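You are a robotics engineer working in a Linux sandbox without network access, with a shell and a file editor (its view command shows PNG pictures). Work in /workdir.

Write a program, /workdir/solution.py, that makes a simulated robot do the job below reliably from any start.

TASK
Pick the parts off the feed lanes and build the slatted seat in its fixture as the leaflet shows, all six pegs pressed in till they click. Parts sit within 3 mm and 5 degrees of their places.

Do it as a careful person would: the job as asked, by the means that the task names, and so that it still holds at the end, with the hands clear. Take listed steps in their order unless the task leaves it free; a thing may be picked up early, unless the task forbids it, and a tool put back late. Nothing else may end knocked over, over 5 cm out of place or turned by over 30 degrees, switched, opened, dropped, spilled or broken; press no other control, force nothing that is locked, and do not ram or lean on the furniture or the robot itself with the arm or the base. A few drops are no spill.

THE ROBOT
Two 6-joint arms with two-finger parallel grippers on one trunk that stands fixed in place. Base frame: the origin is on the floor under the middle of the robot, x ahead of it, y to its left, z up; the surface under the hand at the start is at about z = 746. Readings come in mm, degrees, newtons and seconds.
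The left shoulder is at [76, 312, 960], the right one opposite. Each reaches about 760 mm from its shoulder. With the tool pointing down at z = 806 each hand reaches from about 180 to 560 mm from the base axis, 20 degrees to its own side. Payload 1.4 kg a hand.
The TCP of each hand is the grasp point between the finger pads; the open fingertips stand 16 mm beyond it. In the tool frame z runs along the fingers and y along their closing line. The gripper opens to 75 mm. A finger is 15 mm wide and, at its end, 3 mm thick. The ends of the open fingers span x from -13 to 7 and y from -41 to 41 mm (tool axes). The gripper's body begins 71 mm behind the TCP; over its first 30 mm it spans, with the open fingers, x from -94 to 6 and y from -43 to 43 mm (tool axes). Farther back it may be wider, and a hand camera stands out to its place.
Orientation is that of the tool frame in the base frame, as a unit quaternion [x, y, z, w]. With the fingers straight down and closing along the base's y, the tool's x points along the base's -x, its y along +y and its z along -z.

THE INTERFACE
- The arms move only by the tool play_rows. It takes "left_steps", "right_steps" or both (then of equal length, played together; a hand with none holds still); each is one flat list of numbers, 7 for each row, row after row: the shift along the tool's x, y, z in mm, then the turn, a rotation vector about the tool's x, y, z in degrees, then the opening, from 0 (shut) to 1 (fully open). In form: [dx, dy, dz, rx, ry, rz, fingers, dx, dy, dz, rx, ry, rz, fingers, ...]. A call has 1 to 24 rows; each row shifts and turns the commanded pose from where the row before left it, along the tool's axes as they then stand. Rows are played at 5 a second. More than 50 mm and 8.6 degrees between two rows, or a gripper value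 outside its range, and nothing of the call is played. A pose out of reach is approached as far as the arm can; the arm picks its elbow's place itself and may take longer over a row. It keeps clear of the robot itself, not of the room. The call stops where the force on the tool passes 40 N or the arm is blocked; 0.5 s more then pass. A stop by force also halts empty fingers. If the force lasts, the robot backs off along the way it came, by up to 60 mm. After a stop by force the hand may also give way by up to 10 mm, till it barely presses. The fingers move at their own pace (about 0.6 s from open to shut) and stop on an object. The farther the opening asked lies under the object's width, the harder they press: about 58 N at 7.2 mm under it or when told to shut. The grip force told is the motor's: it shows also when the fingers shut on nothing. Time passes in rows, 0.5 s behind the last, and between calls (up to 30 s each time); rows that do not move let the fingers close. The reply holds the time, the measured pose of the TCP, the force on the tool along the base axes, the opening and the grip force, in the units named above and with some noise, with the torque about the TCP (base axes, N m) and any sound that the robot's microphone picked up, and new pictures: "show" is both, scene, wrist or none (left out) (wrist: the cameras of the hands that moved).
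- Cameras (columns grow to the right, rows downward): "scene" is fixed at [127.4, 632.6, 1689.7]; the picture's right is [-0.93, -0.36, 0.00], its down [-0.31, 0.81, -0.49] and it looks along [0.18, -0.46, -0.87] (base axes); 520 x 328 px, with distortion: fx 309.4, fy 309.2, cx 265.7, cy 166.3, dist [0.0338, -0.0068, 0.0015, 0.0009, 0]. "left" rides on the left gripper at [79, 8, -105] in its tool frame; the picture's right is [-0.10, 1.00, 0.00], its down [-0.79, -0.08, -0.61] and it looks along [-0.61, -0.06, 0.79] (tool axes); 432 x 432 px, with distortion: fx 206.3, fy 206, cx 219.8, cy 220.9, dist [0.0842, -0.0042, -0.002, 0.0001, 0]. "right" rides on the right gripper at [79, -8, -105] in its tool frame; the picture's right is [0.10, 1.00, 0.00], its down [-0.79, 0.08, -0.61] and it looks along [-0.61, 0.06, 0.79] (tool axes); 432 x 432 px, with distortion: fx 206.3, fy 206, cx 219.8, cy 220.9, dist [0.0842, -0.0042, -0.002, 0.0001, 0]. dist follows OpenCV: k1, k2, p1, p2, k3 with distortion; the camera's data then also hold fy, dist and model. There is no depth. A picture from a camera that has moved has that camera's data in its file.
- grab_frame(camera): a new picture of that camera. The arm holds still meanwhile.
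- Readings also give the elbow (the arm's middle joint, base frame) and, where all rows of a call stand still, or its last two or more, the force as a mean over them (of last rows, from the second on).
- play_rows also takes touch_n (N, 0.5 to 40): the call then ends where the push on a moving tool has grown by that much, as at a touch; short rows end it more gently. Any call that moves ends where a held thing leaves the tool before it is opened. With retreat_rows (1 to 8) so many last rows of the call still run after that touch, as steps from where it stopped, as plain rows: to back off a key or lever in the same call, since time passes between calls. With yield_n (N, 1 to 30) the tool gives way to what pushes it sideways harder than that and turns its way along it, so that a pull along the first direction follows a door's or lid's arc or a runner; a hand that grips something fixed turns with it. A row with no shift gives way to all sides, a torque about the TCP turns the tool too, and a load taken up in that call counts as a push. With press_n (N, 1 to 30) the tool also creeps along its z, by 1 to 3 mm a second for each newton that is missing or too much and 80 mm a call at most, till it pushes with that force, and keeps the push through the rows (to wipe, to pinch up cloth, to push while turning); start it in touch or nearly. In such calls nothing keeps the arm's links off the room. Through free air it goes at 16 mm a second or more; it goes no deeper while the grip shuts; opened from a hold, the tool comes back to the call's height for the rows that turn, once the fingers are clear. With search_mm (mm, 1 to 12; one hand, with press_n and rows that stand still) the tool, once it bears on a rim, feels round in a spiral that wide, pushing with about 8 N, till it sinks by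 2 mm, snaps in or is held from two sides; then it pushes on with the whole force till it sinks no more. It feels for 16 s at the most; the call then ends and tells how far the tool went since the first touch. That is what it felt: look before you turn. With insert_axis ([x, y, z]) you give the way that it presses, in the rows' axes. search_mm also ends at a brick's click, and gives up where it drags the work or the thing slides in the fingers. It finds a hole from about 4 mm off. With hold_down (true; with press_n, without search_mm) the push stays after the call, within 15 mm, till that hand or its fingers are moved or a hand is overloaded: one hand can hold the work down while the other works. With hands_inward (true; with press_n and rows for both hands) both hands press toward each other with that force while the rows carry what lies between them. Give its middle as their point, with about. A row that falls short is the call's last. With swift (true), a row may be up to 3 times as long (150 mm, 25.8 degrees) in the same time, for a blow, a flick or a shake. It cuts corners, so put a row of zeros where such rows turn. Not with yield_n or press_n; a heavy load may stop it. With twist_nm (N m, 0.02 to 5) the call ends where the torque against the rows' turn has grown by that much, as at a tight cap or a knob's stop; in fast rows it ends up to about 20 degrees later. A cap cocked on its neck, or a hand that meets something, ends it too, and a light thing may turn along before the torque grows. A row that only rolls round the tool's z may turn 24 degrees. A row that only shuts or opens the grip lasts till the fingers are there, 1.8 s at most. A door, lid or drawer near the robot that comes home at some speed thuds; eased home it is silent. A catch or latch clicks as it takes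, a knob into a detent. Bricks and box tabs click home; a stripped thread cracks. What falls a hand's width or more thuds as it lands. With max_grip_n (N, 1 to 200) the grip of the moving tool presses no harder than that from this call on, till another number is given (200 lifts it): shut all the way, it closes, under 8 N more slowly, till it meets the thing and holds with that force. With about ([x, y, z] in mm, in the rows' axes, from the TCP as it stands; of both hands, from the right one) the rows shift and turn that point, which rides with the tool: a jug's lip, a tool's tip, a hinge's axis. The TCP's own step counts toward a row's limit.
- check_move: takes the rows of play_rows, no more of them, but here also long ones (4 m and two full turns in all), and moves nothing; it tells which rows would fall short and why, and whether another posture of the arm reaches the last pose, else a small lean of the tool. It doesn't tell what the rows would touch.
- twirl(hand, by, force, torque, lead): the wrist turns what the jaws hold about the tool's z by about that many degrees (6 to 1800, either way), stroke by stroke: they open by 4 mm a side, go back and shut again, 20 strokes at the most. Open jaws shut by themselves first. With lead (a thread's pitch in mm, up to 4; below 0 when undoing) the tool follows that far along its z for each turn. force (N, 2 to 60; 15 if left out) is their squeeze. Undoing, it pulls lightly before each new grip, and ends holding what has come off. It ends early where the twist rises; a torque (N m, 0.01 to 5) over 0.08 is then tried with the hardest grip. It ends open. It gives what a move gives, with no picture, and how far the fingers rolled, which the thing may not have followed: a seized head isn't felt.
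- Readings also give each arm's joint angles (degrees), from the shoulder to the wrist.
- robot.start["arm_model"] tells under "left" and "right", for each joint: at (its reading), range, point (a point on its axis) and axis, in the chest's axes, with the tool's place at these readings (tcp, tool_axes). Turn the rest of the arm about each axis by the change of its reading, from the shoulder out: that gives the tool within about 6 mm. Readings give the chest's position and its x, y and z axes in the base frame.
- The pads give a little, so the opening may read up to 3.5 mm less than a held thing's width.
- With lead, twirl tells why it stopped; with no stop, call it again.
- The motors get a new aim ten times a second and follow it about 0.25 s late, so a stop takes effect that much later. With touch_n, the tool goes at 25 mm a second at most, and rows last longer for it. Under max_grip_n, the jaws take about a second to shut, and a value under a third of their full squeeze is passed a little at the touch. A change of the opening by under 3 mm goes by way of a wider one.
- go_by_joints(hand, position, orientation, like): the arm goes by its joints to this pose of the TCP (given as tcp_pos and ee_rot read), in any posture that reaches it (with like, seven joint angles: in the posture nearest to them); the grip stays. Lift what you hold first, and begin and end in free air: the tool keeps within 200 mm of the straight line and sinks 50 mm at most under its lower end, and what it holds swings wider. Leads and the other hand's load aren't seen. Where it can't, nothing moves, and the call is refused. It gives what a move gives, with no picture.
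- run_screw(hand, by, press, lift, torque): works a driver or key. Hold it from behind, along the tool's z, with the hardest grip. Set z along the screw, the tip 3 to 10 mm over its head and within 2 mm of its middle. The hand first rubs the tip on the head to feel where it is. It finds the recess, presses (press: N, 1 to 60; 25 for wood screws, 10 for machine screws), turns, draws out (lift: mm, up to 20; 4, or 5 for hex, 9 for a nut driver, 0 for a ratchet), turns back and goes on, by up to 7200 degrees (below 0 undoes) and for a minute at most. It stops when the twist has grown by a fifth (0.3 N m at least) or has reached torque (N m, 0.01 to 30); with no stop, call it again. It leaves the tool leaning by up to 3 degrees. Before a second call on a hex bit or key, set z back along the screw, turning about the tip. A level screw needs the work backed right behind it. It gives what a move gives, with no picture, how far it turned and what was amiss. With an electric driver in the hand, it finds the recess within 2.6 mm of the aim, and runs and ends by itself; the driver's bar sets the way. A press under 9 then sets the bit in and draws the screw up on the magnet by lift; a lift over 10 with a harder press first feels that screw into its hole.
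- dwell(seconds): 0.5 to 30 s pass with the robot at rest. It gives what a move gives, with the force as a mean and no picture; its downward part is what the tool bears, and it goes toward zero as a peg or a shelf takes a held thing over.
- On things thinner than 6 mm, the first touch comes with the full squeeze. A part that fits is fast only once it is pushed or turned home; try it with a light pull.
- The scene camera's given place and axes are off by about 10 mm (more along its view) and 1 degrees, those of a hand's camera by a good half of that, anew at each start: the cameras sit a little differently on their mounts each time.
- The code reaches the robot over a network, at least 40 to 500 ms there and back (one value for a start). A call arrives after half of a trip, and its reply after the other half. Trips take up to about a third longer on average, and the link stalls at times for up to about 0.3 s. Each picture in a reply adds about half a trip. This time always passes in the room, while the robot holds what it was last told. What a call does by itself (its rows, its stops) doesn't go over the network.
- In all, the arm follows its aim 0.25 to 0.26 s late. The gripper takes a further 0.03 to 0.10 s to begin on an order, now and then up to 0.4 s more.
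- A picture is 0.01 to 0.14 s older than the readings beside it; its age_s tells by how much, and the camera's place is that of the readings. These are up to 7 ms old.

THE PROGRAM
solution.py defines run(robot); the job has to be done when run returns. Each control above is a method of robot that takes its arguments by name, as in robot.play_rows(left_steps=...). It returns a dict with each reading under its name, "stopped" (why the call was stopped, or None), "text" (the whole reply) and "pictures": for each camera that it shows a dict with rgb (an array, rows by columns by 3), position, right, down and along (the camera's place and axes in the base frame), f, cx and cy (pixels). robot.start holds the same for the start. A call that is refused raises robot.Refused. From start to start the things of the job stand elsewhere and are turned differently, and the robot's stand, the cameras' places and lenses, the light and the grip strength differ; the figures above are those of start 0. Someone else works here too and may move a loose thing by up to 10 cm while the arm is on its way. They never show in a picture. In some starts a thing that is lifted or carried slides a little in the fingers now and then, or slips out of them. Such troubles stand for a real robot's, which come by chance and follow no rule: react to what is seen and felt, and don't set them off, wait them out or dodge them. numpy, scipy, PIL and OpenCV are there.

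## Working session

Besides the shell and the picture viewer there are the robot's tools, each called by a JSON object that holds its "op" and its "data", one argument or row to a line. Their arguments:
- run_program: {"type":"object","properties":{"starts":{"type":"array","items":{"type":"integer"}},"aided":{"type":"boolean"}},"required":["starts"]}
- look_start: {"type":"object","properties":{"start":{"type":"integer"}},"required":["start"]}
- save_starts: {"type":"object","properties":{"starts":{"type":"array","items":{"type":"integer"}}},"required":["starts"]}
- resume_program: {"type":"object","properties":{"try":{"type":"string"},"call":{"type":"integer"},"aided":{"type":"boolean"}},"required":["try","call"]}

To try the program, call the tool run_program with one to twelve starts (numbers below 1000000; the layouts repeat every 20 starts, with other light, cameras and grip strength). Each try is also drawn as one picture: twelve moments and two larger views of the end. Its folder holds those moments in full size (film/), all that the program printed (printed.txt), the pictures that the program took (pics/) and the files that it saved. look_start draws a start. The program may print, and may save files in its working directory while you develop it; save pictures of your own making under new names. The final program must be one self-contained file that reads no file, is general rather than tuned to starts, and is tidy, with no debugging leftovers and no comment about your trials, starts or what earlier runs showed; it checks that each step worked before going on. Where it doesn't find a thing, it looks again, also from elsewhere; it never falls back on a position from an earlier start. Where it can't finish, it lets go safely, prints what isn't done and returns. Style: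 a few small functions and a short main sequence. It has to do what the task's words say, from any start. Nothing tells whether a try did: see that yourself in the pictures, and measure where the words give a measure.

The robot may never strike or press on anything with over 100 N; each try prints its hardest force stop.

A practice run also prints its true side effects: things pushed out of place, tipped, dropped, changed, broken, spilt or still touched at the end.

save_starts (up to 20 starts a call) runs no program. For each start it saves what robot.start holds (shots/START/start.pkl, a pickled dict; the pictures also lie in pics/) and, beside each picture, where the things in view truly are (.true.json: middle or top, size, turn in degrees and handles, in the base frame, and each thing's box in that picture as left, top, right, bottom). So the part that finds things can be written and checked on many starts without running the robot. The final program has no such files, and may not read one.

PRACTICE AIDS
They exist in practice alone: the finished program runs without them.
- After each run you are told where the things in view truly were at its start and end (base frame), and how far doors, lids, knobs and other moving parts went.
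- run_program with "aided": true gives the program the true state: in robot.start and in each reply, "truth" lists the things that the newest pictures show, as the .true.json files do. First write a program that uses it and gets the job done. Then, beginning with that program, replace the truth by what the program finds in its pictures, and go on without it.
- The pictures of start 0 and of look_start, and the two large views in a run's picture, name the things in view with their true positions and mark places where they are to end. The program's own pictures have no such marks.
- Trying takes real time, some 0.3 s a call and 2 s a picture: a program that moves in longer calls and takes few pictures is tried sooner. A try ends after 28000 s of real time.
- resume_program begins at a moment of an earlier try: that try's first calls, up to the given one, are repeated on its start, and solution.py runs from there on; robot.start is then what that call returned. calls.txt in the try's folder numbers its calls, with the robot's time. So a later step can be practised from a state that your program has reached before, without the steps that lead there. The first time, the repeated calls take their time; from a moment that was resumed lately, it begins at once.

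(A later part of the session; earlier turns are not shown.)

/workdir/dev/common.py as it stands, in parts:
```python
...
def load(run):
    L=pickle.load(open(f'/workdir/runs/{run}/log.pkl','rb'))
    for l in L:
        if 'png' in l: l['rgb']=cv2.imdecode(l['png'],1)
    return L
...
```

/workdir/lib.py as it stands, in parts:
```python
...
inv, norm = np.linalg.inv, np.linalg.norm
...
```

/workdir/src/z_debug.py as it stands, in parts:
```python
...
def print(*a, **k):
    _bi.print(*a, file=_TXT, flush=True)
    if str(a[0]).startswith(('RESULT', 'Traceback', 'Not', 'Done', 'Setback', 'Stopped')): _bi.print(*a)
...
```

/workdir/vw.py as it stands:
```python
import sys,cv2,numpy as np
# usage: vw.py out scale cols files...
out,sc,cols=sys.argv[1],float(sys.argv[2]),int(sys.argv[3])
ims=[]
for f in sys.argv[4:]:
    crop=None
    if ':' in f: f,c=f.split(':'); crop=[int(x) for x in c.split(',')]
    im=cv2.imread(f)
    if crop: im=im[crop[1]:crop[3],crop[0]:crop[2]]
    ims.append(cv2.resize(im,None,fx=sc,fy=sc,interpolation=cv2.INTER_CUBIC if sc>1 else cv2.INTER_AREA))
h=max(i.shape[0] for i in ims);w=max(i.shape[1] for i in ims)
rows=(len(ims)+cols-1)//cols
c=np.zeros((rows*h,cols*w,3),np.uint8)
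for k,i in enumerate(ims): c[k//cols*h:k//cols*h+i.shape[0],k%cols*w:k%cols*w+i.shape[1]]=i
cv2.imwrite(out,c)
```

```bash
cd /workdir; python3 vw.py v/a.png 0.8 3 runs/030_start117/look101.jpg runs/030_start119/look115.jpg runs/030_start119/look137.jpg runs/030_start119/look064.jpg runs/030_start119/look065.jpg runs/030_start105/look087.jpg; grep -v "stops so far" runs/030_start119/trace.txt | grep -B12 -A3 "did not get to its place"  | cut -c1-250;  grep -v "stops so far" runs/030_start119/trace.txt | grep -E "^peg 0|^plan.*\] \[ ?-?[0-9]+\. +-?90|^stock|Setback" | cut -c1-200; grep -v "stops so far" runs/030_start117/trace.txt | grep -E "^peg 0|^stock|Setback" | cut -c1-200
```

```text
== checkpoint 284 brown slat rt=797
plan [16.86] left [  0.   344.29  39.8   45.6   -0.19  -0.03] [ 58.   0. -90.] [ 0.  0. 38.  0.  5.] 11.7
    settled 2 [ 0.77  0.62 -0.48  0.16  0.1   0.09]
  look60 left t=468.4 rt=811 cpu=73 c=290 innov [-1.1  0.   0.  -0.2 -0.1 -0.2] cr0.91/47 si0.93/82 br0.82/81 le0.97/99
  refind brown slat [ 1.52 -1.49 -5.75  6.8  -0.87  0.04] 0.66 0.75 
  look61 left t=468.4 rt=814 cpu=73 c=291 innov [-0.2 -0.2 -0.  -0.1  0.  -0. ] cr0.89/47 si0.93/82 br0.87/81 le0.97/99
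    settled 1 [ 1.26  1.05  1.82 -0.14  0.14  0.08]
  look62 left t=471.1 rt=816 cpu=74 c=293 innov [-0.4  0.6 -1.1  0.1  0.2  0.1] cr0.99/44 si0.92/42 br0.94/56 le0.97/99
  refind brown slat [-0.03 -0.51 -1.   -2.88  0.25 -0.11] 0.71 0.79 
  look63 left t=471.1 rt=819 cpu=74 c=294 innov [-0.3  0.1 -0.1  0.   0.1  0.1] cr0.99/44 si0.93/42 br0.96/56 le0.97/99
    settled 2 [-0.92  0.37 -0.84  0.14  0.02 -0.19]
    settled 9 [ 2.55 -1.88  6.82  0.3   0.58 -0.75]
Setback: the left hand did not get to its place.
== checkpoint 307 setback rt=831
== checkpoint 309 brown slat rt=835
plan [18.52] left [ -0.25 343.81  39.84  45.51  -0.02   0.02] [ 58.   0. -90.] [  0.   0.  38. -10.  10.] 5.1
peg 0.79 [ 260.99 -156.22   29.01    0.85   -1.28    0.  ]
peg 0.75 [160.85  13.31  29.43  -0.73  -1.11  -0.  ]
peg 0.75 [156.55  66.07  30.1   -1.19  -0.13  -0.  ]
peg 0.72 [157.71 -29.71  29.6    0.55  -0.07   0.  ]
peg 0.71 [ 226.99 -211.63   29.21   -0.11    0.17   -0.  ]
peg 0.59 [191.88 180.73  30.04   0.31  -0.1    0.  ]
stock [0, 0, 0, 0, 0]
Setback: a pale slat does not go into its place.
Setback: the left hand did not get to its place.
Setback: practice drop of the brown slat.
stock [0, 0, 0, 0, 0]
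plan [0.92 0.9 ] left [  0.34 266.98  39.23  45.58  -0.02   0.  ] [ 0. 90.  0.] [ 0.  0. 38.  0.  0.] 0.6
Setback: a peg is no longer where it was seen.
peg 0.57 [183.07  -3.33  -1.16  44.76  72.42 -56.9 ]
stock [0, 0, 0, 0, 0]
plan [ 4.9   2.38  1.71  1.25  7.94 98.45] right [ 227.21 -211.67   29.48    0.25   -1.06   -0.  ] [-116.   90.] 20 [30.  0.  0.  9.  0.]
plan [  4.11   1.76   1.2    7.43 108.24] left [158.99 -29.07  28.57  -0.38   1.26   0.01] [116.  90.] 0 [30.  0.  0.  9.  0.]
Setback: a peg is no longer where it was seen.
stock [0, 0, 0, 0, -1]
stock [0, 0, 0, 0, -1]
peg 0.52 [184.73 -67.02  -0.94  38.86  74.2  -44.54]
stock [0, 0, 0, 0, 0]
peg 0.79 [266.13 229.9   29.4    0.92  -1.62  -0.  ]
peg 0.76 [242.06 179.57  29.82   1.07  -2.05   0.  ]
peg 0.75 [ 225.72 -161.4    29.45   -0.42   -1.01   -0.  ]
peg 0.73 [212.34 296.59  30.19   0.93   0.43  -0.  ]
peg 0.67 [ 214.45 -267.62   29.43   -0.06    0.11   -0.  ]
peg 0.59 [247.21 -87.33  29.95   0.16  -0.01   0.  ]
stock [0, 0, 0, 0, 0]
Setback: a cross rail does not lie in its place.
Setback: a cross rail does not lie in its place.
Setback: a peg is no longer where it was seen.
peg 0.78 [241.92 179.57  29.95   0.89  -2.05  -0.  ]
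stock [0, 0, 0, 0, 0]
```

View /workdir/v/a.png

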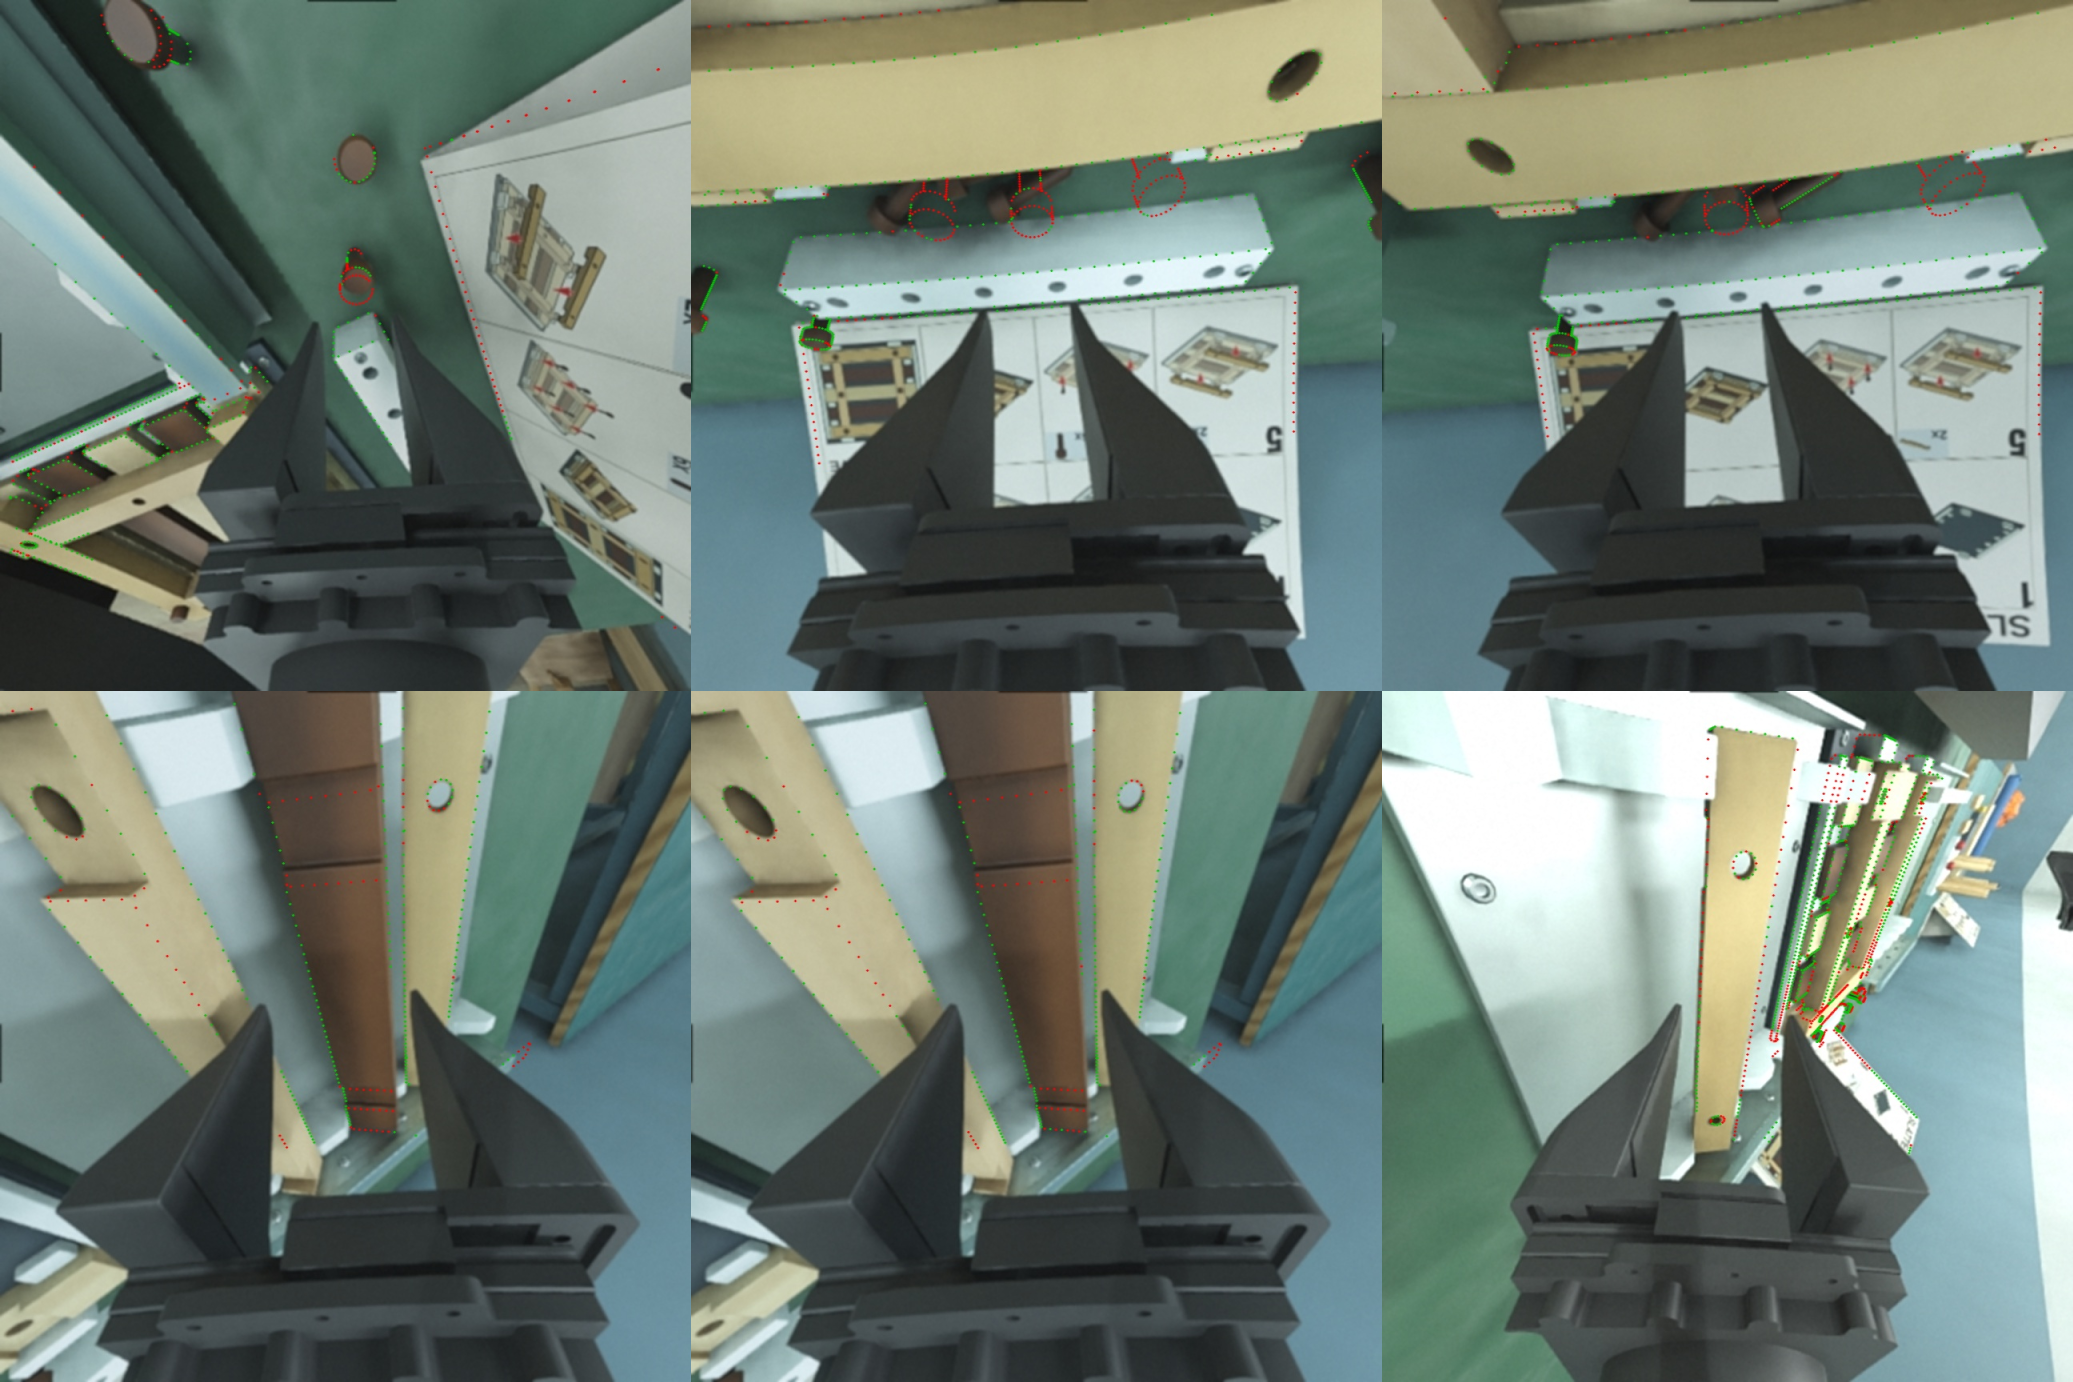

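```bash
cd /workdir/dev; cat > k1.py <<'E'
from common import *
import glob
for d in sorted(glob.glob(f'/workdir/runs/{sys.argv[1]}_start*')):
    L=pickle.load(open(d+'/log.pkl','rb')); last={}
    print('##',d[-8:])
    for l in L:
        for t in l['truth'] or []:
            if 'peg' in t.get('name','') and 'rack' not in t['name']:
                c=np.array(t.get('centre',t.get('middle',[0,0,0]))); k=t['name']
                if k in last and norm(c-last[k][0])>3 and c[2]<775: print('  ',k,'look',last[k][1],'->',l['n'],last[k][0],c,t.get('tilt'))
                last[k]=(c,l['n'])
E
python3 -c "
import pickle
L=pickle.load(open('/workdir/runs/030_start119/log.pkl','rb'))
for t in L[14]['truth']: print({k:v for k,v in t.items() if k!='box'})"; python3 k1.py 030
```

```text
{'name': 'pale seat slat', 'centre': [430.0, 528.0, 791.0], 'size': [280.0, 42.0, 18.0], 'yaw': 0.0, 'tilt': 45, 'foot_top_z': [770.0, 812.0]}
{'name': 'brown seat slat', 'centre': [430.0, 393.0, 791.0], 'size': [280.0, 42.0, 18.0], 'yaw': 0.0, 'tilt': 45, 'foot_top_z': [770.0, 812.0]}
{'name': 'pale seat slat', 'centre': [430.0, -209.0, 791.0], 'size': [280.0, 42.0, 18.0], 'yaw': 0.0, 'tilt': 45, 'foot_top_z': [770.0, 812.0]}
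{'name': 'brown seat slat', 'centre': [430.0, -344.0, 791.0], 'size': [280.0, 42.0, 18.0], 'yaw': 0.0, 'tilt': 45, 'foot_top_z': [770.0, 812.0]}
{'name': 'pale seat slat', 'centre': [430.0, 258.0, 791.0], 'size': [280.0, 42.0, 18.0], 'yaw': 0.0, 'tilt': 45, 'foot_top_z': [770.0, 812.0]}
{'name': 'square side rail', 'centre': [430.0, 317.0, 789.0], 'size': [274.0, 27.0, 28.0], 'yaw': 0.0, 'tilt': 45, 'foot_top_z': [770.0, 809.0]}
{'name': 'square side rail', 'centre': [430.0, -150.0, 789.0], 'size': [274.0, 27.0, 28.0], 'yaw': 0.0, 'tilt': 45, 'foot_top_z': [770.0, 809.0]}
{'name': 'flat cross rail', 'centre': [430.0, 457.0, 788.0], 'size': [262.0, 32.0, 19.0], 'yaw': 0.0, 'tilt': 45, 'foot_top_z': [770.0, 806.0]}
{'name': 'flat cross rail', 'centre': [430.0, -280.0, 788.0], 'size': [262.0, 32.0, 19.0], 'yaw': 0.0, 'tilt': 45, 'foot_top_z': [770.0, 806.0]}
{'name': 'brown peg', 'centre': [591.0, 63.0, 762.0], 'size': [18.0, 18.0, 45.0], 'yaw': -146.0, 'tilt': 0, 'foot_top_z': [740.0, 785.0]}
{'name': 'brown peg', 'centre': [692.0, -105.0, 762.0], 'size': [18.0, 18.0, 45.0], 'yaw': -51.0, 'tilt': 0, 'foot_top_z': [740.0, 785.0]}
{'name': 'brown peg', 'centre': [658.0, -161.0, 762.0], 'size': [18.0, 18.0, 45.0], 'yaw': 172.0, 'tilt': 0, 'foot_top_z': [740.0, 785.0]}
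## start101
   brown peg look 1 -> 1 [624. 262. 762.] [ 592. -143.  762.] 0
   brown peg look 1 -> 1 [ 592. -143.  762.] [648.   6. 762.] 0
   brown peg look 1 -> 1 [648.   6. 762.] [581. 251. 762.] 0
   brown peg look 1 -> 1 [581. 251. 762.] [547. -12. 762.] 0
   brown peg look 1 -> 1 [547. -12. 762.] [547.  68. 762.] 0
   brown peg look 1 -> 2 [547.  68. 762.] [624. 262. 762.] 0
   brown peg look 2 -> 2 [624. 262. 762.] [ 592. -143.  762.] 0
   brown peg look 2 -> 2 [ 592. -143.  762.] [648.   6. 762.] 0
   brown peg look 2 -> 2 [648.   6. 762.] [581. 251. 762.] 0
   brown peg look 2 -> 2 [581. 251. 762.] [547. -12. 762.] 0
   brown peg look 2 -> 2 [547. -12. 762.] [547.  68. 762.] 0
   brown peg look 2 -> 3 [547.  68. 762.] [624. 262. 762.] 0
   brown peg look 3 -> 3 [624. 262. 762.] [ 592. -143.  762.] 0
   brown peg look 3 -> 3 [ 592. -143.  762.] [648.   6. 762.] 0
   brown peg look 3 -> 3 [648.   6. 762.] [581. 251. 762.] 0
   brown peg look 3 -> 3 [581. 251. 762.] [547. -12. 762.] 0
   brown peg look 3 -> 3 [547. -12. 762.] [547.  68. 762.] 0
   brown peg look 3 -> 4 [547.  68. 762.] [624. 262. 762.] 0
   brown peg look 4 -> 4 [624. 262. 762.] [ 592. -143.  762.] 0
   brown peg look 4 -> 4 [ 592. -143.  762.] [648.   6. 762.] 0
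   brown peg look 4 -> 4 [648.   6. 762.] [581. 251. 762.] 0
   brown peg look 4 -> 4 [581. 251. 762.] [547. -12. 762.] 0
   brown peg look 4 -> 4 [547. -12. 762.] [547.  68. 762.] 0
   brown peg look 4 -> 5 [547.  68. 762.] [624. 262. 762.] 0
   brown peg look 5 -> 5 [624. 262. 762.] [ 592. -143.  762.] 0
   brown peg look 5 -> 5 [ 592. -143.  762.] [648.   6. 762.] 0
   brown peg look 5 -> 5 [648.   6. 762.] [581. 251. 762.] 0
   brown peg look 5 -> 5 [581. 251. 762.] [547. -12. 762.] 0
   brown peg look 5 -> 5 [547. -12. 762.] [547.  68. 762.] 0
   brown peg look 5 -> 6 [547.  68. 762.] [624. 262. 762.] 0
   brown peg look 6 -> 6 [624. 262. 762.] [ 592. -143.  762.] 0
   brown peg look 6 -> 6 [ 592. -143.  762.] [648.   6. 762.] 0
   brown peg look 6 -> 6 [648.   6. 762.] [581. 251. 762.] 0
   brown peg look 6 -> 6 [581. 251. 762.] [547. -12. 762.] 0
   brown peg look 6 -> 6 [547. -12. 762.] [547.  68. 762.] 0
   brown peg look 6 -> 7 [547.  68. 762.] [624. 262. 762.] 0
   brown peg look 7 -> 7 [624. 262. 762.] [ 592. -143.  762.] 0
   brown peg look 7 -> 7 [ 592. -143.  762.] [648.   6. 762.] 0
   brown peg look 7 -> 7 [648.   6. 762.] [581. 251. 762.] 0
   brown peg look 7 -> 7 [581. 251. 762.] [547. -12. 762.] 0
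   brown peg look 7 -> 7 [547. -12. 762.] [547.  68. 762.] 0
   brown peg look 7 -> 8 [547.  68. 762.] [624. 262. 762.] 0
   brown peg look 8 -> 8 [624. 262. 762.] [ 592. -143.  762.] 0
   brown peg look 8 -> 8 [ 592. -143.  762.] [648.   6. 762.] 0
   brown peg look 8 -> 8 [648.   6. 762.] [581. 251. 762.] 0
   brown peg look 8 -> 8 [581. 251. 762.] [547. -12. 762.] 0
   brown peg look 8 -> 8 [547. -12. 762.] [547.  68. 762.] 0
   brown peg look 8 -> 9 [547.  68. 762.] [624. 262. 762.] 0
   brown peg look 9 -> 9 [624. 262. 762.] [ 592. -143.  762.] 0
   brown peg look 9 -> 9 [ 592. -143.  762.] [648.   6. 762.] 0
   brown peg look 9 -> 9 [648.   6. 762.] [581. 251. 762.] 0
   brown peg look 9 -> 9 [581. 251. 762.] [547. -12. 762.] 0
   brown peg look 9 -> 9 [547. -12. 762.] [547.  68. 762.] 0
   brown peg look 9 -> 10 [547.  68. 762.] [624. 262. 762.] 0
   brown peg look 10 -> 10 [624. 262. 762.] [ 592. -143.  762.] 0
   brown peg look 10 -> 10 [ 592. -143.  762.] [648.   6. 762.] 0
   brown peg look 10 -> 10 [648.   6. 762.] [581. 251. 762.] 0
   brown peg look 10 -> 10 [581. 251. 762.] [547.  68. 762.] 0
   brown peg look 10 -> 11 [547.  68. 762.] [624. 262. 762.] 0
   brown peg look 11 -> 11 [624. 262. 762.] [ 592. -143.  762.] 0
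   brown peg look 11 -> 11 [ 592. -143.  762.] [648.   6. 762.] 0
   brown peg look 11 -> 11 [648.   6. 762.] [581. 251. 762.] 0
   brown peg look 11 -> 11 [581. 251. 762.] [547. -12. 762.] 0
   brown peg look 11 -> 11 [547. -12. 762.] [547.  68. 762.] 0
   brown peg look 11 -> 12 [547.  68. 762.] [624. 262. 762.] 0
   brown peg look 12 -> 12 [624. 262. 762.] [ 592. -143.  762.] 0
   brown peg look 12 -> 12 [ 592. -143.  762.] [648.   6. 762.] 0
   brown peg look 12 -> 12 [648.   6. 762.] [581. 251. 762.] 0
   brown peg look 12 -> 12 [581. 251. 762.] [547. -12. 762.] 0
   brown peg look 12 -> 12 [547. -12. 762.] [547.  68. 762.] 0
   brown peg look 12 -> 13 [547.  68. 762.] [624. 262. 762.] 0
   brown peg look 13 -> 13 [624. 262. 762.] [ 592. -143.  762.] 0
   brown peg look 13 -> 13 [ 592. -143.  762.] [648.   6. 762.] 0
   brown peg look 13 -> 13 [648.   6. 762.] [581. 251. 762.] 0
   brown peg look 13 -> 13 [581. 251. 762.] [547. -12. 762.] 0
   brown peg look 13 -> 13 [547. -12. 762.] [547.  68. 762.] 0
   brown peg look 13 -> 14 [547.  68. 762.] [624. 262. 762.] 0
   brown peg look 14 -> 14 [624. 262. 762.] [ 592. -143.  762.] 0
   brown peg look 14 -> 14 [ 592. -143.  762.] [648.   6. 762.] 0
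   brown peg look 14 -> 14 [648.   6. 762.] [581. 251. 762.] 0
   brown peg look 14 -> 14 [581. 251. 762.] [547.  68. 762.] 0
   brown peg look 14 -> 15 [547.  68. 762.] [624. 262. 762.] 0
   brown peg look 15 -> 15 [624. 262. 762.] [ 592. -143.  762.] 0
   brown peg look 15 -> 15 [ 592. -143.  762.] [648.   6. 762.] 0
   brown peg look 15 -> 15 [648.   6. 762.] [581. 251. 762.] 0
   brown peg look 15 -> 15 [581. 251. 762.] [547.  68. 762.] 0
   brown peg look 15 -> 16 [547.  68. 762.] [624. 262. 762.] 0
   brown peg look 16 -> 16 [624. 262. 762.] [ 592. -143.  762.] 0
   brown peg look 16 -> 16 [ 592. -143.  762.] [648.   6. 762.] 0
   brown peg look 16 -> 16 [648.   6. 762.] [581. 251. 762.] 0
   brown peg look 16 -> 16 [581. 251. 762.] [547. -12. 762.] 0
   brown peg look 16 -> 16 [547. -12. 762.] [547.  68. 762.] 0
   brown peg look 16 -> 17 [547.  68. 762.] [624. 262. 762.] 0
   brown peg look 17 -> 17 [624. 262. 762.] [ 592. -143.  762.] 0
   brown peg look 17 -> 17 [ 592. -143.  762.] [648.   6. 762.] 0
   brown peg look 17 -> 17 [648.   6. 762.] [581. 251. 762.] 0
   brown peg look 17 -> 17 [581. 251. 762.] [547.  68. 762.] 0
   brown peg look 17 -> 18 [547.  68. 762.] [624. 262. 762.] 0
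   brown peg look 18 -> 18 [624. 262. 762.] [ 592. -143.  762.] 0
   brown peg look 18 -> 18 [ 592. -143.  762.] [648.   6. 762.] 0
   brown peg look 18 -> 18 [648.   6. 762.] [581. 251. 762.] 0
   brown peg look 18 -> 18 [581. 251. 762.] [547. -12. 762.] 0
   brown peg look 18 -> 18 [547. -12. 762.] [547.  68. 762.] 0
   brown peg look 18 -> 19 [547.  68. 762.] [624. 262. 762.] 0
   brown peg look 19 -> 19 [624. 262. 762.] [ 592. -143.  762.] 0
   brown peg look 19 -> 19 [ 592. -143.  762.] [648.   6. 762.] 0
   brown peg look 19 -> 19 [648.   6. 762.] [581. 251. 762.] 0
   brown peg look 19 -> 20 [581. 251. 762.] [624. 262. 762.] 0
   brown peg look 20 -> 20 [624. 262. 762.] [ 592. -143.  762.] 0
   brown peg look 20 -> 20 [ 592. -143.  762.] [648.   6. 762.] 0
   brown peg look 20 -> 20 [648.   6. 762.] [581. 251. 762.] 0
   brown peg look 20 -> 21 [581. 251. 762.] [624. 262. 762.] 0
   brown peg look 21 -> 21 [624. 262. 762.] [648.   6. 762.] 0
   brown peg look 21 -> 21 [648.   6. 762.] [581. 251. 762.] 0
   brown peg look 21 -> 21 [581. 251. 762.] [547. -12. 762.] 0
   brown peg look 21 -> 21 [547. -12. 762.] [547.  68. 762.] 0
   brown peg look 21 -> 22 [547.  68. 762.] [624. 262. 762.] 0
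   brown peg look 22 -> 22 [624. 262. 762.] [648.   6. 762.] 0
   brown peg look 22 -> 22 [648.   6. 762.] [581. 251. 762.] 0
   brown peg look 22 -> 22 [581. 251. 762.] [547.  68. 762.] 0
   brown peg look 22 -> 23 [547.  68. 762.] [624. 262. 762.] 0
   brown peg look 23 -> 23 [624. 262. 762.] [648.   6. 762.] 0
   brown peg look 23 -> 23 [648.   6. 762.] [581. 251. 762.] 0
   brown peg look 23 -> 23 [581. 251. 762.] [547. -12. 762.] 0
   brown peg look 23 -> 23 [547. -12. 762.] [547.  68. 762.] 0
   brown peg look 23 -> 24 [547.  68. 762.] [624. 262. 762.] 0
   brown peg look 24 -> 24 [624. 262. 762.] [ 592. -143.  762.] 0
   brown peg look 24 -> 24 [ 592. -143.  762.] [648.   6. 762.] 0
   brown peg look 24 -> 24 [648.   6. 762.] [581. 251. 762.] 0
   brown peg look 24 -> 24 [581. 251. 762.] [547. -12. 762.] 0
   brown peg look 24 -> 24 [547. -12. 762.] [547.  68. 762.] 0
   brown peg look 24 -> 25 [547.  68. 762.] [624. 262. 762.] 0
   brown peg look 25 -> 25 [624. 262. 762.] [ 592. -143.  762.] 0
   brown peg look 25 -> 25 [ 592. -143.  762.] [648.   6. 762.] 0
   brown peg look 25 -> 25 [648.   6. 762.] [581. 251. 762.] 0
   brown peg look 25 -> 25 [581. 251. 762.] [547. -12. 762.] 0
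   brown peg look 25 -> 26 [547. -12. 762.] [624. 262. 762.] 0
   brown peg look 26 -> 26 [624. 262. 762.] [ 592. -143.  762.] 0
   brown peg look 26 -> 26 [ 592. -143.  762.] [648.   6. 762.] 0
   brown peg look 26 -> 26 [648.   6. 762.] [581. 251. 762.] 0
   brown peg look 26 -> 27 [581. 251. 762.] [624. 262. 762.] 0
   brown peg look 27 -> 27 [624. 262. 762.] [ 592. -143.  762.] 0
   brown peg look 27 -> 27 [ 592. -143.  762.] [648.   6. 762.] 0
   brown peg look 27 -> 27 [648.   6. 762.] [581. 251. 762.] 0
   brown peg look 27 -> 28 [581. 251. 762.] [624. 262. 762.] 0
   brown peg look 28 -> 28 [624. 262. 762.] [ 592. -143.  762.] 0
   brown peg look 28 -> 28 [ 592. -143.  762.] [648.   6. 762.] 0
   brown peg look 28 -> 28 [648.   6. 762.] [581. 251. 762.] 0
   brown peg look 28 -> 28 [581. 251. 762.] [547. -12. 762.] 0
   brown peg look 28 -> 28 [547. -12. 762.] [547.  68. 762.] 0
   brown peg look 28 -> 29 [547.  68. 762.] [624. 262. 762.] 0
   brown peg look 29 -> 29 [624. 262. 762.] [ 592. -143.  762.] 0
   brown peg look 29 -> 29 [ 592. -143.  762.] [648.   6. 762.] 0
   brown peg look 29 -> 29 [648.   6. 762.] [581. 251. 762.] 0
   brown peg look 29 -> 30 [581. 251. 762.] [624. 262. 762.] 0
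   brown peg look 30 -> 30 [624. 262. 762.] [ 592. -143.  762.] 0
   brown peg look 30 -> 30 [ 592. -143.  762.] [648.   6. 762.] 0
   brown peg look 30 -> 30 [648.   6. 762.] [581. 251. 762.] 0
   brown peg look 30 -> 30 [581. 251. 762.] [547. -12. 762.] 0
   brown peg look 30 -> 30 [547. -12. 762.] [547.  68. 762.] 0
   brown peg look 30 -> 31 [547.  68. 762.] [624. 262. 762.] 0
   brown peg look 31 -> 31 [624. 262. 762.] [ 592. -143.  762.] 0
   brown peg look 31 -> 31 [ 592. -143.  762.] [648.   6. 762.] 0
   brown peg look 31 -> 31 [648.   6. 762.] [581. 251. 762.] 0
   brown peg look 31 -> 32 [581. 251. 762.] [624. 262. 762.] 0
   brown peg look 32 -> 32 [624. 262. 762.] [ 592. -143.  762.] 0
   brown peg look 32 -> 32 [ 592. -143.  762.] [648.   6. 762.] 0
   brown peg look 32 -> 32 [648.   6. 762.] [581. 251. 762.] 0
   brown peg look 32 -> 33 [581. 251. 762.] [624. 262. 762.] 0
   brown peg look 33 -> 33 [624. 262. 762.] [ 592. -143.  762.] 0
   brown peg look 33 -> 33 [ 592. -143.  762.] [648.   6. 762.] 0
   brown peg look 33 -> 33 [648.   6. 762.] [581. 251. 762.] 0
   brown peg look 33 -> 33 [581. 251. 762.] [547.  68. 762.] 0
   brown peg look 33 -> 34 [547.  68. 762.] [624. 262. 762.] 0
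   brown peg look 34 -> 34 [624. 262. 762.] [ 592. -143.  762.] 0
   brown peg look 34 -> 34 [ 592. -143.  762.] [648.   6. 762.] 0
   brown peg look 34 -> 34 [648.   6. 762.] [581. 251. 762.] 0
   brown peg look 34 -> 35 [581. 251. 762.] [624. 262. 762.] 0
   brown peg look 35 -> 35 [624. 262. 762.] [ 592. -143.  762.] 0
   brown peg look 35 -> 35 [ 592. -143.  762.] [648.   6. 762.] 0
   brown peg look 35 -> 35 [648.   6. 762.] [581. 251. 762.] 0
   brown peg look 35 -> 35 [581. 251. 762.] [547.  68. 762.] 0
   brown peg look 35 -> 36 [547.  68. 762.] [624. 262. 762.] 0
   brown peg look 36 -> 36 [624. 262. 762.] [ 592. -143.  762.] 0
   brown peg look 36 -> 36 [ 592. -143.  762.] [648.   6. 762.] 0
   brown peg look 36 -> 36 [648.   6. 762.] [581. 251. 762.] 0
   brown peg look 36 -> 36 [581. 251. 762.] [547.  68. 762.] 0
   brown peg look 36 -> 37 [547.  68. 762.] [624. 262. 762.] 0
   brown peg look 37 -> 37 [624. 262. 762.] [ 592. -143.  762.] 0
   brown peg look 37 -> 37 [ 592. -143.  762.] [648.   6. 762.] 0
   brown peg look 37 -> 37 [648.   6. 762.] [581. 251. 762.] 0
   brown peg look 37 -> 37 [581. 251. 762.] [547.  68. 762.] 0
   brown peg look 37 -> 38 [547.  68. 762.] [624. 262. 762.] 0
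   brown peg look 38 -> 38 [624. 262. 762.] [ 592. -143.  762.] 0
   brown peg look 38 -> 38 [ 592. -143.  762.] [648.   6. 762.] 0
   brown peg look 38 -> 38 [648.   6. 762.] [581. 251. 762.] 0
   brown peg look 38 -> 38 [581. 251. 762.] [547. -12. 762.] 0
   brown peg look 38 -> 38 [547. -12. 762.] [547.  68. 762.] 0
   brown peg look 38 -> 39 [547.  68. 762.] [624. 262. 762.] 0
   brown peg look 39 -> 39 [624. 262. 762.] [ 592. -143.  762.] 0
   brown peg look 39 -> 39 [ 592. -143.  762.] [648.   6. 762.] 0
   brown peg look 39 -> 39 [648.   6. 762.] [581. 251. 762.] 0
   brown peg look 39 -> 40 [581. 251. 762.] [624. 262. 762.] 0
   brown peg look 40 -> 40 [624. 262. 762.] [ 592. -143.  762.] 0
   brown peg look 40 -> 40 [ 592. -143.  762.] [648.   6. 762.] 0
   brown peg look 40 -> 40 [648.   6. 762.] [581. 251. 762.] 0
   brown peg look 40 -> 41 [581. 251. 762.] [624. 262. 762.] 0
   brown peg look 41 -> 41 [624. 262. 762.] [648.   6. 762.] 0
   brown peg look 41 -> 41 [648.   6. 762.] [581. 251. 762.] 0
< truncated lines 223-8217 >
...> 108 [606.  62. 748.] [ 692. -105.  762.] 0
   brown peg look 108 -> 108 [ 692. -105.  762.] [ 658. -161.  762.] 0
   brown peg look 108 -> 109 [ 658. -161.  762.] [624. 231. 762.] 0
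   brown peg look 109 -> 109 [624. 231. 762.] [ 692. -105.  762.] 0
   brown peg look 109 -> 110 [ 692. -105.  762.] [624. 231. 762.] 0
   brown peg look 110 -> 110 [624. 231. 762.] [ 692. -105.  762.] 0
   brown peg look 110 -> 111 [ 692. -105.  762.] [624. 231. 762.] 0
   brown peg look 111 -> 111 [624. 231. 762.] [ 692. -105.  762.] 0
   brown peg look 111 -> 112 [ 692. -105.  762.] [592.  42. 747.] 83
   brown peg look 112 -> 112 [592.  42. 747.] [624. 231. 762.] 0
   brown peg look 112 -> 112 [624. 231. 762.] [606.  62. 748.] 83
   brown peg look 112 -> 112 [606.  62. 748.] [605.  -3. 748.] 83
   brown peg look 112 -> 112 [605.  -3. 748.] [ 692. -105.  762.] 0
   brown peg look 112 -> 113 [ 692. -105.  762.] [592.  42. 747.] 83
   brown peg look 113 -> 113 [592.  42. 747.] [624. 231. 762.] 0
   brown peg look 113 -> 113 [624. 231. 762.] [606.  62. 748.] 83
   brown peg look 113 -> 113 [606.  62. 748.] [605.  -3. 748.] 83
   brown peg look 113 -> 113 [605.  -3. 748.] [ 692. -105.  762.] 0
   brown peg look 113 -> 114 [ 692. -105.  762.] [592.  42. 747.] 83
   brown peg look 114 -> 114 [592.  42. 747.] [624. 231. 762.] 0
   brown peg look 114 -> 114 [624. 231. 762.] [606.  62. 748.] 83
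   brown peg look 114 -> 114 [606.  62. 748.] [605.  -3. 748.] 83
   brown peg look 114 -> 114 [605.  -3. 748.] [ 692. -105.  762.] 0
   brown peg look 114 -> 115 [ 692. -105.  762.] [592.  42. 747.] 83
   brown peg look 115 -> 115 [592.  42. 747.] [624. 231. 762.] 0
   brown peg look 115 -> 115 [624. 231. 762.] [606.  62. 748.] 83
   brown peg look 115 -> 115 [606.  62. 748.] [605.  -3. 748.] 83
   brown peg look 115 -> 115 [605.  -3. 748.] [ 692. -105.  762.] 0
   brown peg look 115 -> 115 [ 692. -105.  762.] [ 658. -161.  762.] 0
   brown peg look 115 -> 116 [ 658. -161.  762.] [592.  42. 747.] 83
   brown peg look 116 -> 116 [592.  42. 747.] [624. 231. 762.] 0
   brown peg look 116 -> 116 [624. 231. 762.] [606.  62. 748.] 83
   brown peg look 116 -> 116 [606.  62. 748.] [605.  -3. 748.] 83
   brown peg look 116 -> 116 [605.  -3. 748.] [ 692. -105.  762.] 0
   brown peg look 116 -> 116 [ 692. -105.  762.] [ 658. -161.  762.] 0
   brown peg look 116 -> 117 [ 658. -161.  762.] [592.  42. 747.] 83
   brown peg look 117 -> 117 [592.  42. 747.] [624. 231. 762.] 0
   brown peg look 117 -> 117 [624. 231. 762.] [606.  62. 748.] 83
   brown peg look 117 -> 117 [606.  62. 748.] [605.  -3. 748.] 83
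   brown peg look 117 -> 117 [605.  -3. 748.] [ 692. -105.  762.] 0
   brown peg look 117 -> 117 [ 692. -105.  762.] [ 658. -161.  762.] 0
   brown peg look 117 -> 118 [ 658. -161.  762.] [592.  42. 747.] 83
   brown peg look 118 -> 118 [592.  42. 747.] [624. 231. 762.] 0
   brown peg look 118 -> 118 [624. 231. 762.] [606.  62. 748.] 83
   brown peg look 118 -> 118 [606.  62. 748.] [605.  -3. 748.] 83
   brown peg look 118 -> 118 [605.  -3. 748.] [ 692. -105.  762.] 0
   brown peg look 118 -> 118 [ 692. -105.  762.] [ 658. -161.  762.] 0
   brown peg look 118 -> 119 [ 658. -161.  762.] [592.  42. 747.] 83
   brown peg look 119 -> 119 [592.  42. 747.] [624. 231. 762.] 0
   brown peg look 119 -> 119 [624. 231. 762.] [606.  62. 748.] 83
   brown peg look 119 -> 119 [606.  62. 748.] [605.  -3. 748.] 83
   brown peg look 119 -> 119 [605.  -3. 748.] [ 692. -105.  762.] 0
   brown peg look 119 -> 119 [ 692. -105.  762.] [ 658. -161.  762.] 0
   brown peg look 119 -> 120 [ 658. -161.  762.] [592.  42. 747.] 83
   brown peg look 120 -> 120 [592.  42. 747.] [624. 231. 762.] 0
   brown peg look 120 -> 120 [624. 231. 762.] [606.  62. 748.] 83
   brown peg look 120 -> 120 [606.  62. 748.] [605.  -3. 748.] 83
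   brown peg look 120 -> 120 [605.  -3. 748.] [ 692. -105.  762.] 0
   brown peg look 120 -> 120 [ 692. -105.  762.] [ 658. -161.  762.] 0
   brown peg look 120 -> 121 [ 658. -161.  762.] [592.  42. 747.] 83
   brown peg look 121 -> 121 [592.  42. 747.] [624. 231. 762.] 0
   brown peg look 121 -> 121 [624. 231. 762.] [606.  62. 748.] 83
   brown peg look 121 -> 121 [606.  62. 748.] [605.  -3. 748.] 83
   brown peg look 121 -> 121 [605.  -3. 748.] [ 692. -105.  762.] 0
   brown peg look 121 -> 121 [ 692. -105.  762.] [ 658. -161.  762.] 0
   brown peg look 121 -> 122 [ 658. -161.  762.] [606.  62. 748.] 83
   brown peg look 122 -> 122 [606.  62. 748.] [ 692. -105.  762.] 0
   brown peg look 122 -> 122 [ 692. -105.  762.] [ 658. -161.  762.] 0
   brown peg look 122 -> 123 [ 658. -161.  762.] [606.  62. 748.] 83
   brown peg look 123 -> 123 [606.  62. 748.] [605.  -3. 748.] 83
   brown peg look 123 -> 123 [605.  -3. 748.] [ 692. -105.  762.] 0
   brown peg look 123 -> 123 [ 692. -105.  762.] [ 658. -161.  762.] 0
   brown peg look 123 -> 124 [ 658. -161.  762.] [ 692. -105.  762.] 0
   brown peg look 124 -> 124 [ 692. -105.  762.] [ 658. -161.  762.] 0
   brown peg look 124 -> 125 [ 658. -161.  762.] [592.  42. 747.] 83
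   brown peg look 125 -> 125 [592.  42. 747.] [624. 231. 762.] 0
   brown peg look 125 -> 125 [624. 231. 762.] [606.  62. 748.] 83
   brown peg look 125 -> 125 [606.  62. 748.] [605.  -3. 748.] 83
   brown peg look 125 -> 125 [605.  -3. 748.] [ 692. -105.  762.] 0
   brown peg look 125 -> 125 [ 692. -105.  762.] [ 658. -161.  762.] 0
   brown peg look 125 -> 126 [ 658. -161.  762.] [624. 231. 762.] 0
   brown peg look 126 -> 126 [624. 231. 762.] [ 692. -105.  762.] 0
   brown peg look 126 -> 126 [ 692. -105.  762.] [ 658. -161.  762.] 0
   brown peg look 126 -> 127 [ 658. -161.  762.] [624. 231. 762.] 0
   brown peg look 127 -> 127 [624. 231. 762.] [ 692. -105.  762.] 0
   brown peg look 127 -> 127 [ 692. -105.  762.] [ 658. -161.  762.] 0
   brown peg look 127 -> 128 [ 658. -161.  762.] [624. 231. 762.] 0
   brown peg look 128 -> 128 [624. 231. 762.] [606.  62. 748.] 83
   brown peg look 128 -> 128 [606.  62. 748.] [605.  -3. 748.] 83
   brown peg look 128 -> 128 [605.  -3. 748.] [ 692. -105.  762.] 0
   brown peg look 128 -> 128 [ 692. -105.  762.] [ 658. -161.  762.] 0
   brown peg look 128 -> 129 [ 658. -161.  762.] [624. 231. 762.] 0
   brown peg look 129 -> 129 [624. 231. 762.] [605.  -3. 748.] 83
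   brown peg look 129 -> 129 [605.  -3. 748.] [ 692. -105.  762.] 0
   brown peg look 129 -> 130 [ 692. -105.  762.] [592.  42. 747.] 83
   brown peg look 130 -> 130 [592.  42. 747.] [624. 231. 762.] 0
   brown peg look 130 -> 130 [624. 231. 762.] [606.  62. 748.] 83
   brown peg look 130 -> 130 [606.  62. 748.] [605.  -3. 748.] 83
   brown peg look 130 -> 130 [605.  -3. 748.] [ 692. -105.  762.] 0
   brown peg look 130 -> 131 [ 658. -161.  837.] [624. 231. 762.] 0
   brown peg look 131 -> 131 [624. 231. 762.] [ 692. -105.  762.] 0
   brown peg look 131 -> 132 [312. 140. 843.] [624. 231. 762.] 0
   brown peg look 132 -> 132 [624. 231. 762.] [ 692. -105.  762.] 0
   brown peg look 132 -> 133 [316. 139. 829.] [624. 231. 762.] 0
   brown peg look 133 -> 133 [624. 231. 762.] [ 692. -105.  762.] 0
   brown peg look 133 -> 134 [314. 141. 794.] [624. 231. 762.] 0
   brown peg look 134 -> 134 [624. 231. 762.] [ 692. -105.  762.] 0
   brown peg look 134 -> 135 [314. 141. 794.] [624. 231. 762.] 0
   brown peg look 135 -> 135 [624. 231. 762.] [ 692. -105.  762.] 0
   brown peg look 135 -> 136 [314. 141. 794.] [624. 231. 762.] 0
   brown peg look 136 -> 136 [624. 231. 762.] [ 692. -105.  762.] 0
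   brown peg look 136 -> 137 [314. 140. 780.] [592.  42. 747.] 83
   brown peg look 137 -> 137 [592.  42. 747.] [606.  62. 748.] 83
   brown peg look 137 -> 137 [606.  62. 748.] [605.  -3. 748.] 83
   brown peg look 137 -> 137 [605.  -3. 748.] [ 692. -105.  762.] 0
   brown peg look 137 -> 138 [314. 140. 780.] [592.  42. 747.] 83
   brown peg look 138 -> 138 [592.  42. 747.] [624. 231. 762.] 0
   brown peg look 138 -> 138 [624. 231. 762.] [606.  62. 748.] 83
   brown peg look 138 -> 138 [606.  62. 748.] [605.  -3. 748.] 83
   brown peg look 138 -> 138 [605.  -3. 748.] [ 692. -105.  762.] 0
   brown peg look 138 -> 139 [ 692. -105.  762.] [592.  42. 747.] 83
   brown peg look 139 -> 139 [592.  42. 747.] [624. 231. 762.] 0
   brown peg look 139 -> 139 [624. 231. 762.] [606.  62. 748.] 83
   brown peg look 139 -> 139 [606.  62. 748.] [605.  -3. 748.] 83
   brown peg look 139 -> 139 [605.  -3. 748.] [ 692. -105.  762.] 0
   brown peg look 139 -> 140 [ 692. -105.  762.] [592.  42. 747.] 83
   brown peg look 140 -> 140 [592.  42. 747.] [624. 231. 762.] 0
   brown peg look 140 -> 140 [624. 231. 762.] [606.  62. 748.] 83
   brown peg look 140 -> 140 [606.  62. 748.] [605.  -3. 748.] 83
   brown peg look 140 -> 140 [605.  -3. 748.] [ 692. -105.  762.] 0
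   brown peg look 140 -> 141 [314. 140. 780.] [592.  42. 747.] 83
   brown peg look 141 -> 141 [592.  42. 747.] [606.  62. 748.] 83
   brown peg look 141 -> 141 [606.  62. 748.] [605.  -3. 748.] 83
   brown peg look 141 -> 141 [605.  -3. 748.] [ 692. -105.  762.] 0
   brown peg look 141 -> 142 [ 692. -105.  762.] [592.  42. 747.] 83
   brown peg look 142 -> 142 [592.  42. 747.] [606.  62. 748.] 83
   brown peg look 142 -> 142 [606.  62. 748.] [605.  -3. 748.] 83
   brown peg look 142 -> 142 [605.  -3. 748.] [ 692. -105.  762.] 0
   brown peg look 142 -> 143 [ 692. -105.  762.] [592.  42. 747.] 83
   brown peg look 143 -> 143 [592.  42. 747.] [606.  62. 748.] 83
   brown peg look 143 -> 143 [606.  62. 748.] [605.  -3. 748.] 83
   brown peg look 143 -> 143 [605.  -3. 748.] [ 692. -105.  762.] 0
   brown peg look 143 -> 144 [ 692. -105.  762.] [606.  62. 748.] 83
   brown peg look 144 -> 144 [606.  62. 748.] [ 692. -105.  762.] 0
   brown peg look 144 -> 145 [ 692. -105.  762.] [592.  42. 747.] 83
   brown peg look 145 -> 145 [592.  42. 747.] [606.  62. 748.] 83
   brown peg look 145 -> 145 [606.  62. 748.] [605.  -3. 748.] 83
   brown peg look 145 -> 145 [605.  -3. 748.] [ 692. -105.  762.] 0
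   brown peg look 145 -> 146 [314. 140. 780.] [ 692. -105.  762.] 0
   brown peg look 146 -> 147 [314. 140. 780.] [592.  42. 747.] 83
   brown peg look 147 -> 147 [592.  42. 747.] [624. 231. 762.] 0
   brown peg look 147 -> 147 [624. 231. 762.] [606.  62. 748.] 83
   brown peg look 147 -> 147 [606.  62. 748.] [605.  -3. 748.] 83
   brown peg look 147 -> 147 [605.  -3. 748.] [ 692. -105.  762.] 0
   brown peg look 147 -> 148 [ 692. -105.  762.] [624. 231. 762.] 0
   brown peg look 148 -> 148 [624. 231. 762.] [ 692. -105.  762.] 0
   brown peg look 148 -> 149 [ 692. -105.  762.] [624. 231. 762.] 0
   brown peg look 149 -> 149 [624. 231. 762.] [ 692. -105.  762.] 0
   brown peg look 149 -> 150 [ 692. -105.  762.] [624. 231. 762.] 0
   brown peg look 150 -> 150 [624. 231. 762.] [606.  62. 748.] 83
   brown peg look 150 -> 150 [606.  62. 748.] [605.  -3. 748.] 83
   brown peg look 150 -> 150 [605.  -3. 748.] [ 692. -105.  762.] 0
   brown peg look 150 -> 151 [ 692. -105.  762.] [624. 231. 762.] 0
   brown peg look 151 -> 151 [624. 231. 762.] [606.  62. 748.] 83
   brown peg look 151 -> 151 [606.  62. 748.] [605.  -3. 748.] 83
   brown peg look 151 -> 151 [605.  -3. 748.] [ 692. -105.  762.] 0
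   brown peg look 151 -> 152 [ 692. -105.  762.] [624. 231. 762.] 0
   brown peg look 152 -> 152 [624. 231. 762.] [606.  62. 748.] 83
   brown peg look 152 -> 152 [606.  62. 748.] [ 692. -105.  762.] 0
   brown peg look 152 -> 153 [314. 140. 780.] [624. 231. 762.] 0
   brown peg look 153 -> 153 [624. 231. 762.] [606.  62. 748.] 83
   brown peg look 153 -> 153 [606.  62. 748.] [605.  -3. 748.] 83
   brown peg look 153 -> 153 [605.  -3. 748.] [ 692. -105.  762.] 0
   brown peg look 153 -> 154 [ 692. -105.  762.] [624. 231. 762.] 0
   brown peg look 154 -> 154 [624. 231. 762.] [605.  -3. 748.] 83
   brown peg look 154 -> 154 [605.  -3. 748.] [ 692. -105.  762.] 0
   brown peg look 154 -> 155 [ 692. -105.  762.] [624. 231. 762.] 0
   brown peg look 155 -> 155 [624. 231. 762.] [ 692. -105.  762.] 0
   brown peg look 156 -> 157 [ 692. -105.  762.] [592.  42. 747.] 83
   brown peg look 157 -> 157 [592.  42. 747.] [606.  62. 748.] 83
   brown peg look 157 -> 157 [606.  62. 748.] [605.  -3. 748.] 83
   brown peg look 157 -> 157 [605.  -3. 748.] [ 692. -105.  762.] 0
   brown peg look 157 -> 158 [ 692. -105.  762.] [605.  -3. 748.] 83
   brown peg look 158 -> 158 [605.  -3. 748.] [ 692. -105.  762.] 0
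   brown peg look 158 -> 159 [314. 140. 780.] [624. 231. 762.] 0
   brown peg look 159 -> 159 [624. 231. 762.] [606.  62. 748.] 83
   brown peg look 159 -> 159 [606.  62. 748.] [605.  -3. 748.] 83
   brown peg look 159 -> 159 [605.  -3. 748.] [ 692. -105.  762.] 0
   brown peg look 159 -> 160 [ 692. -105.  762.] [624. 231. 762.] 0
   brown peg look 160 -> 160 [624. 231. 762.] [ 692. -105.  762.] 0
   brown peg look 160 -> 161 [ 692. -105.  762.] [624. 231. 762.] 0
   brown peg look 161 -> 161 [624. 231. 762.] [ 692. -105.  762.] 0
   brown peg look 161 -> 162 [ 692. -105.  762.] [624. 231. 762.] 0
   brown peg look 162 -> 162 [624. 231. 762.] [606.  62. 748.] 83
   brown peg look 162 -> 162 [606.  62. 748.] [605.  -3. 748.] 83
   brown peg look 162 -> 162 [605.  -3. 748.] [ 692. -105.  762.] 0
   brown peg look 162 -> 163 [ 692. -105.  762.] [624. 231. 762.] 0
   brown peg look 163 -> 163 [624. 231. 762.] [606.  62. 748.] 83
   brown peg look 163 -> 163 [606.  62. 748.] [605.  -3. 748.] 83
   brown peg look 163 -> 163 [605.  -3. 748.] [ 692. -105.  762.] 0
   brown peg look 163 -> 164 [ 692. -105.  762.] [624. 231. 762.] 0
   brown peg look 164 -> 164 [624. 231. 762.] [605.  -3. 748.] 83
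   brown peg look 164 -> 164 [605.  -3. 748.] [ 692. -105.  762.] 0
   brown peg look 164 -> 165 [314. 140. 780.] [592.  42. 747.] 83
   brown peg look 165 -> 165 [592.  42. 747.] [624. 231. 762.] 0
   brown peg look 165 -> 165 [624. 231. 762.] [606.  62. 748.] 83
   brown peg look 165 -> 165 [606.  62. 748.] [605.  -3. 748.] 83
   brown peg look 165 -> 165 [605.  -3. 748.] [ 692. -105.  762.] 0
   brown peg look 165 -> 166 [ 692. -105.  762.] [624. 231. 762.] 0
   brown peg look 166 -> 166 [624. 231. 762.] [605.  -3. 748.] 83
   brown peg look 166 -> 166 [605.  -3. 748.] [ 692. -105.  762.] 0
   brown peg look 166 -> 167 [ 692. -105.  762.] [624. 231. 762.] 0
   brown peg look 167 -> 167 [624. 231. 762.] [ 692. -105.  762.] 0
   brown peg look 167 -> 168 [ 692. -105.  762.] [606.  62. 748.] 83
   brown peg look 168 -> 168 [606.  62. 748.] [ 692. -105.  762.] 0
   brown peg look 168 -> 169 [ 692. -105.  762.] [605.  -3. 748.] 83
   brown peg look 169 -> 169 [605.  -3. 748.] [ 692. -105.  762.] 0
   brown peg look 169 -> 170 [314. 140. 780.] [606.  62. 748.] 83
   brown peg look 170 -> 170 [606.  62. 748.] [ 692. -105.  762.] 0
   brown peg look 170 -> 171 [314. 140. 780.] [592.  42. 747.] 83
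   brown peg look 171 -> 171 [592.  42. 747.] [606.  62. 748.] 83
   brown peg look 171 -> 171 [606.  62. 748.] [605.  -3. 748.] 83
   brown peg look 171 -> 171 [605.  -3. 748.] [ 692. -105.  762.] 0
```

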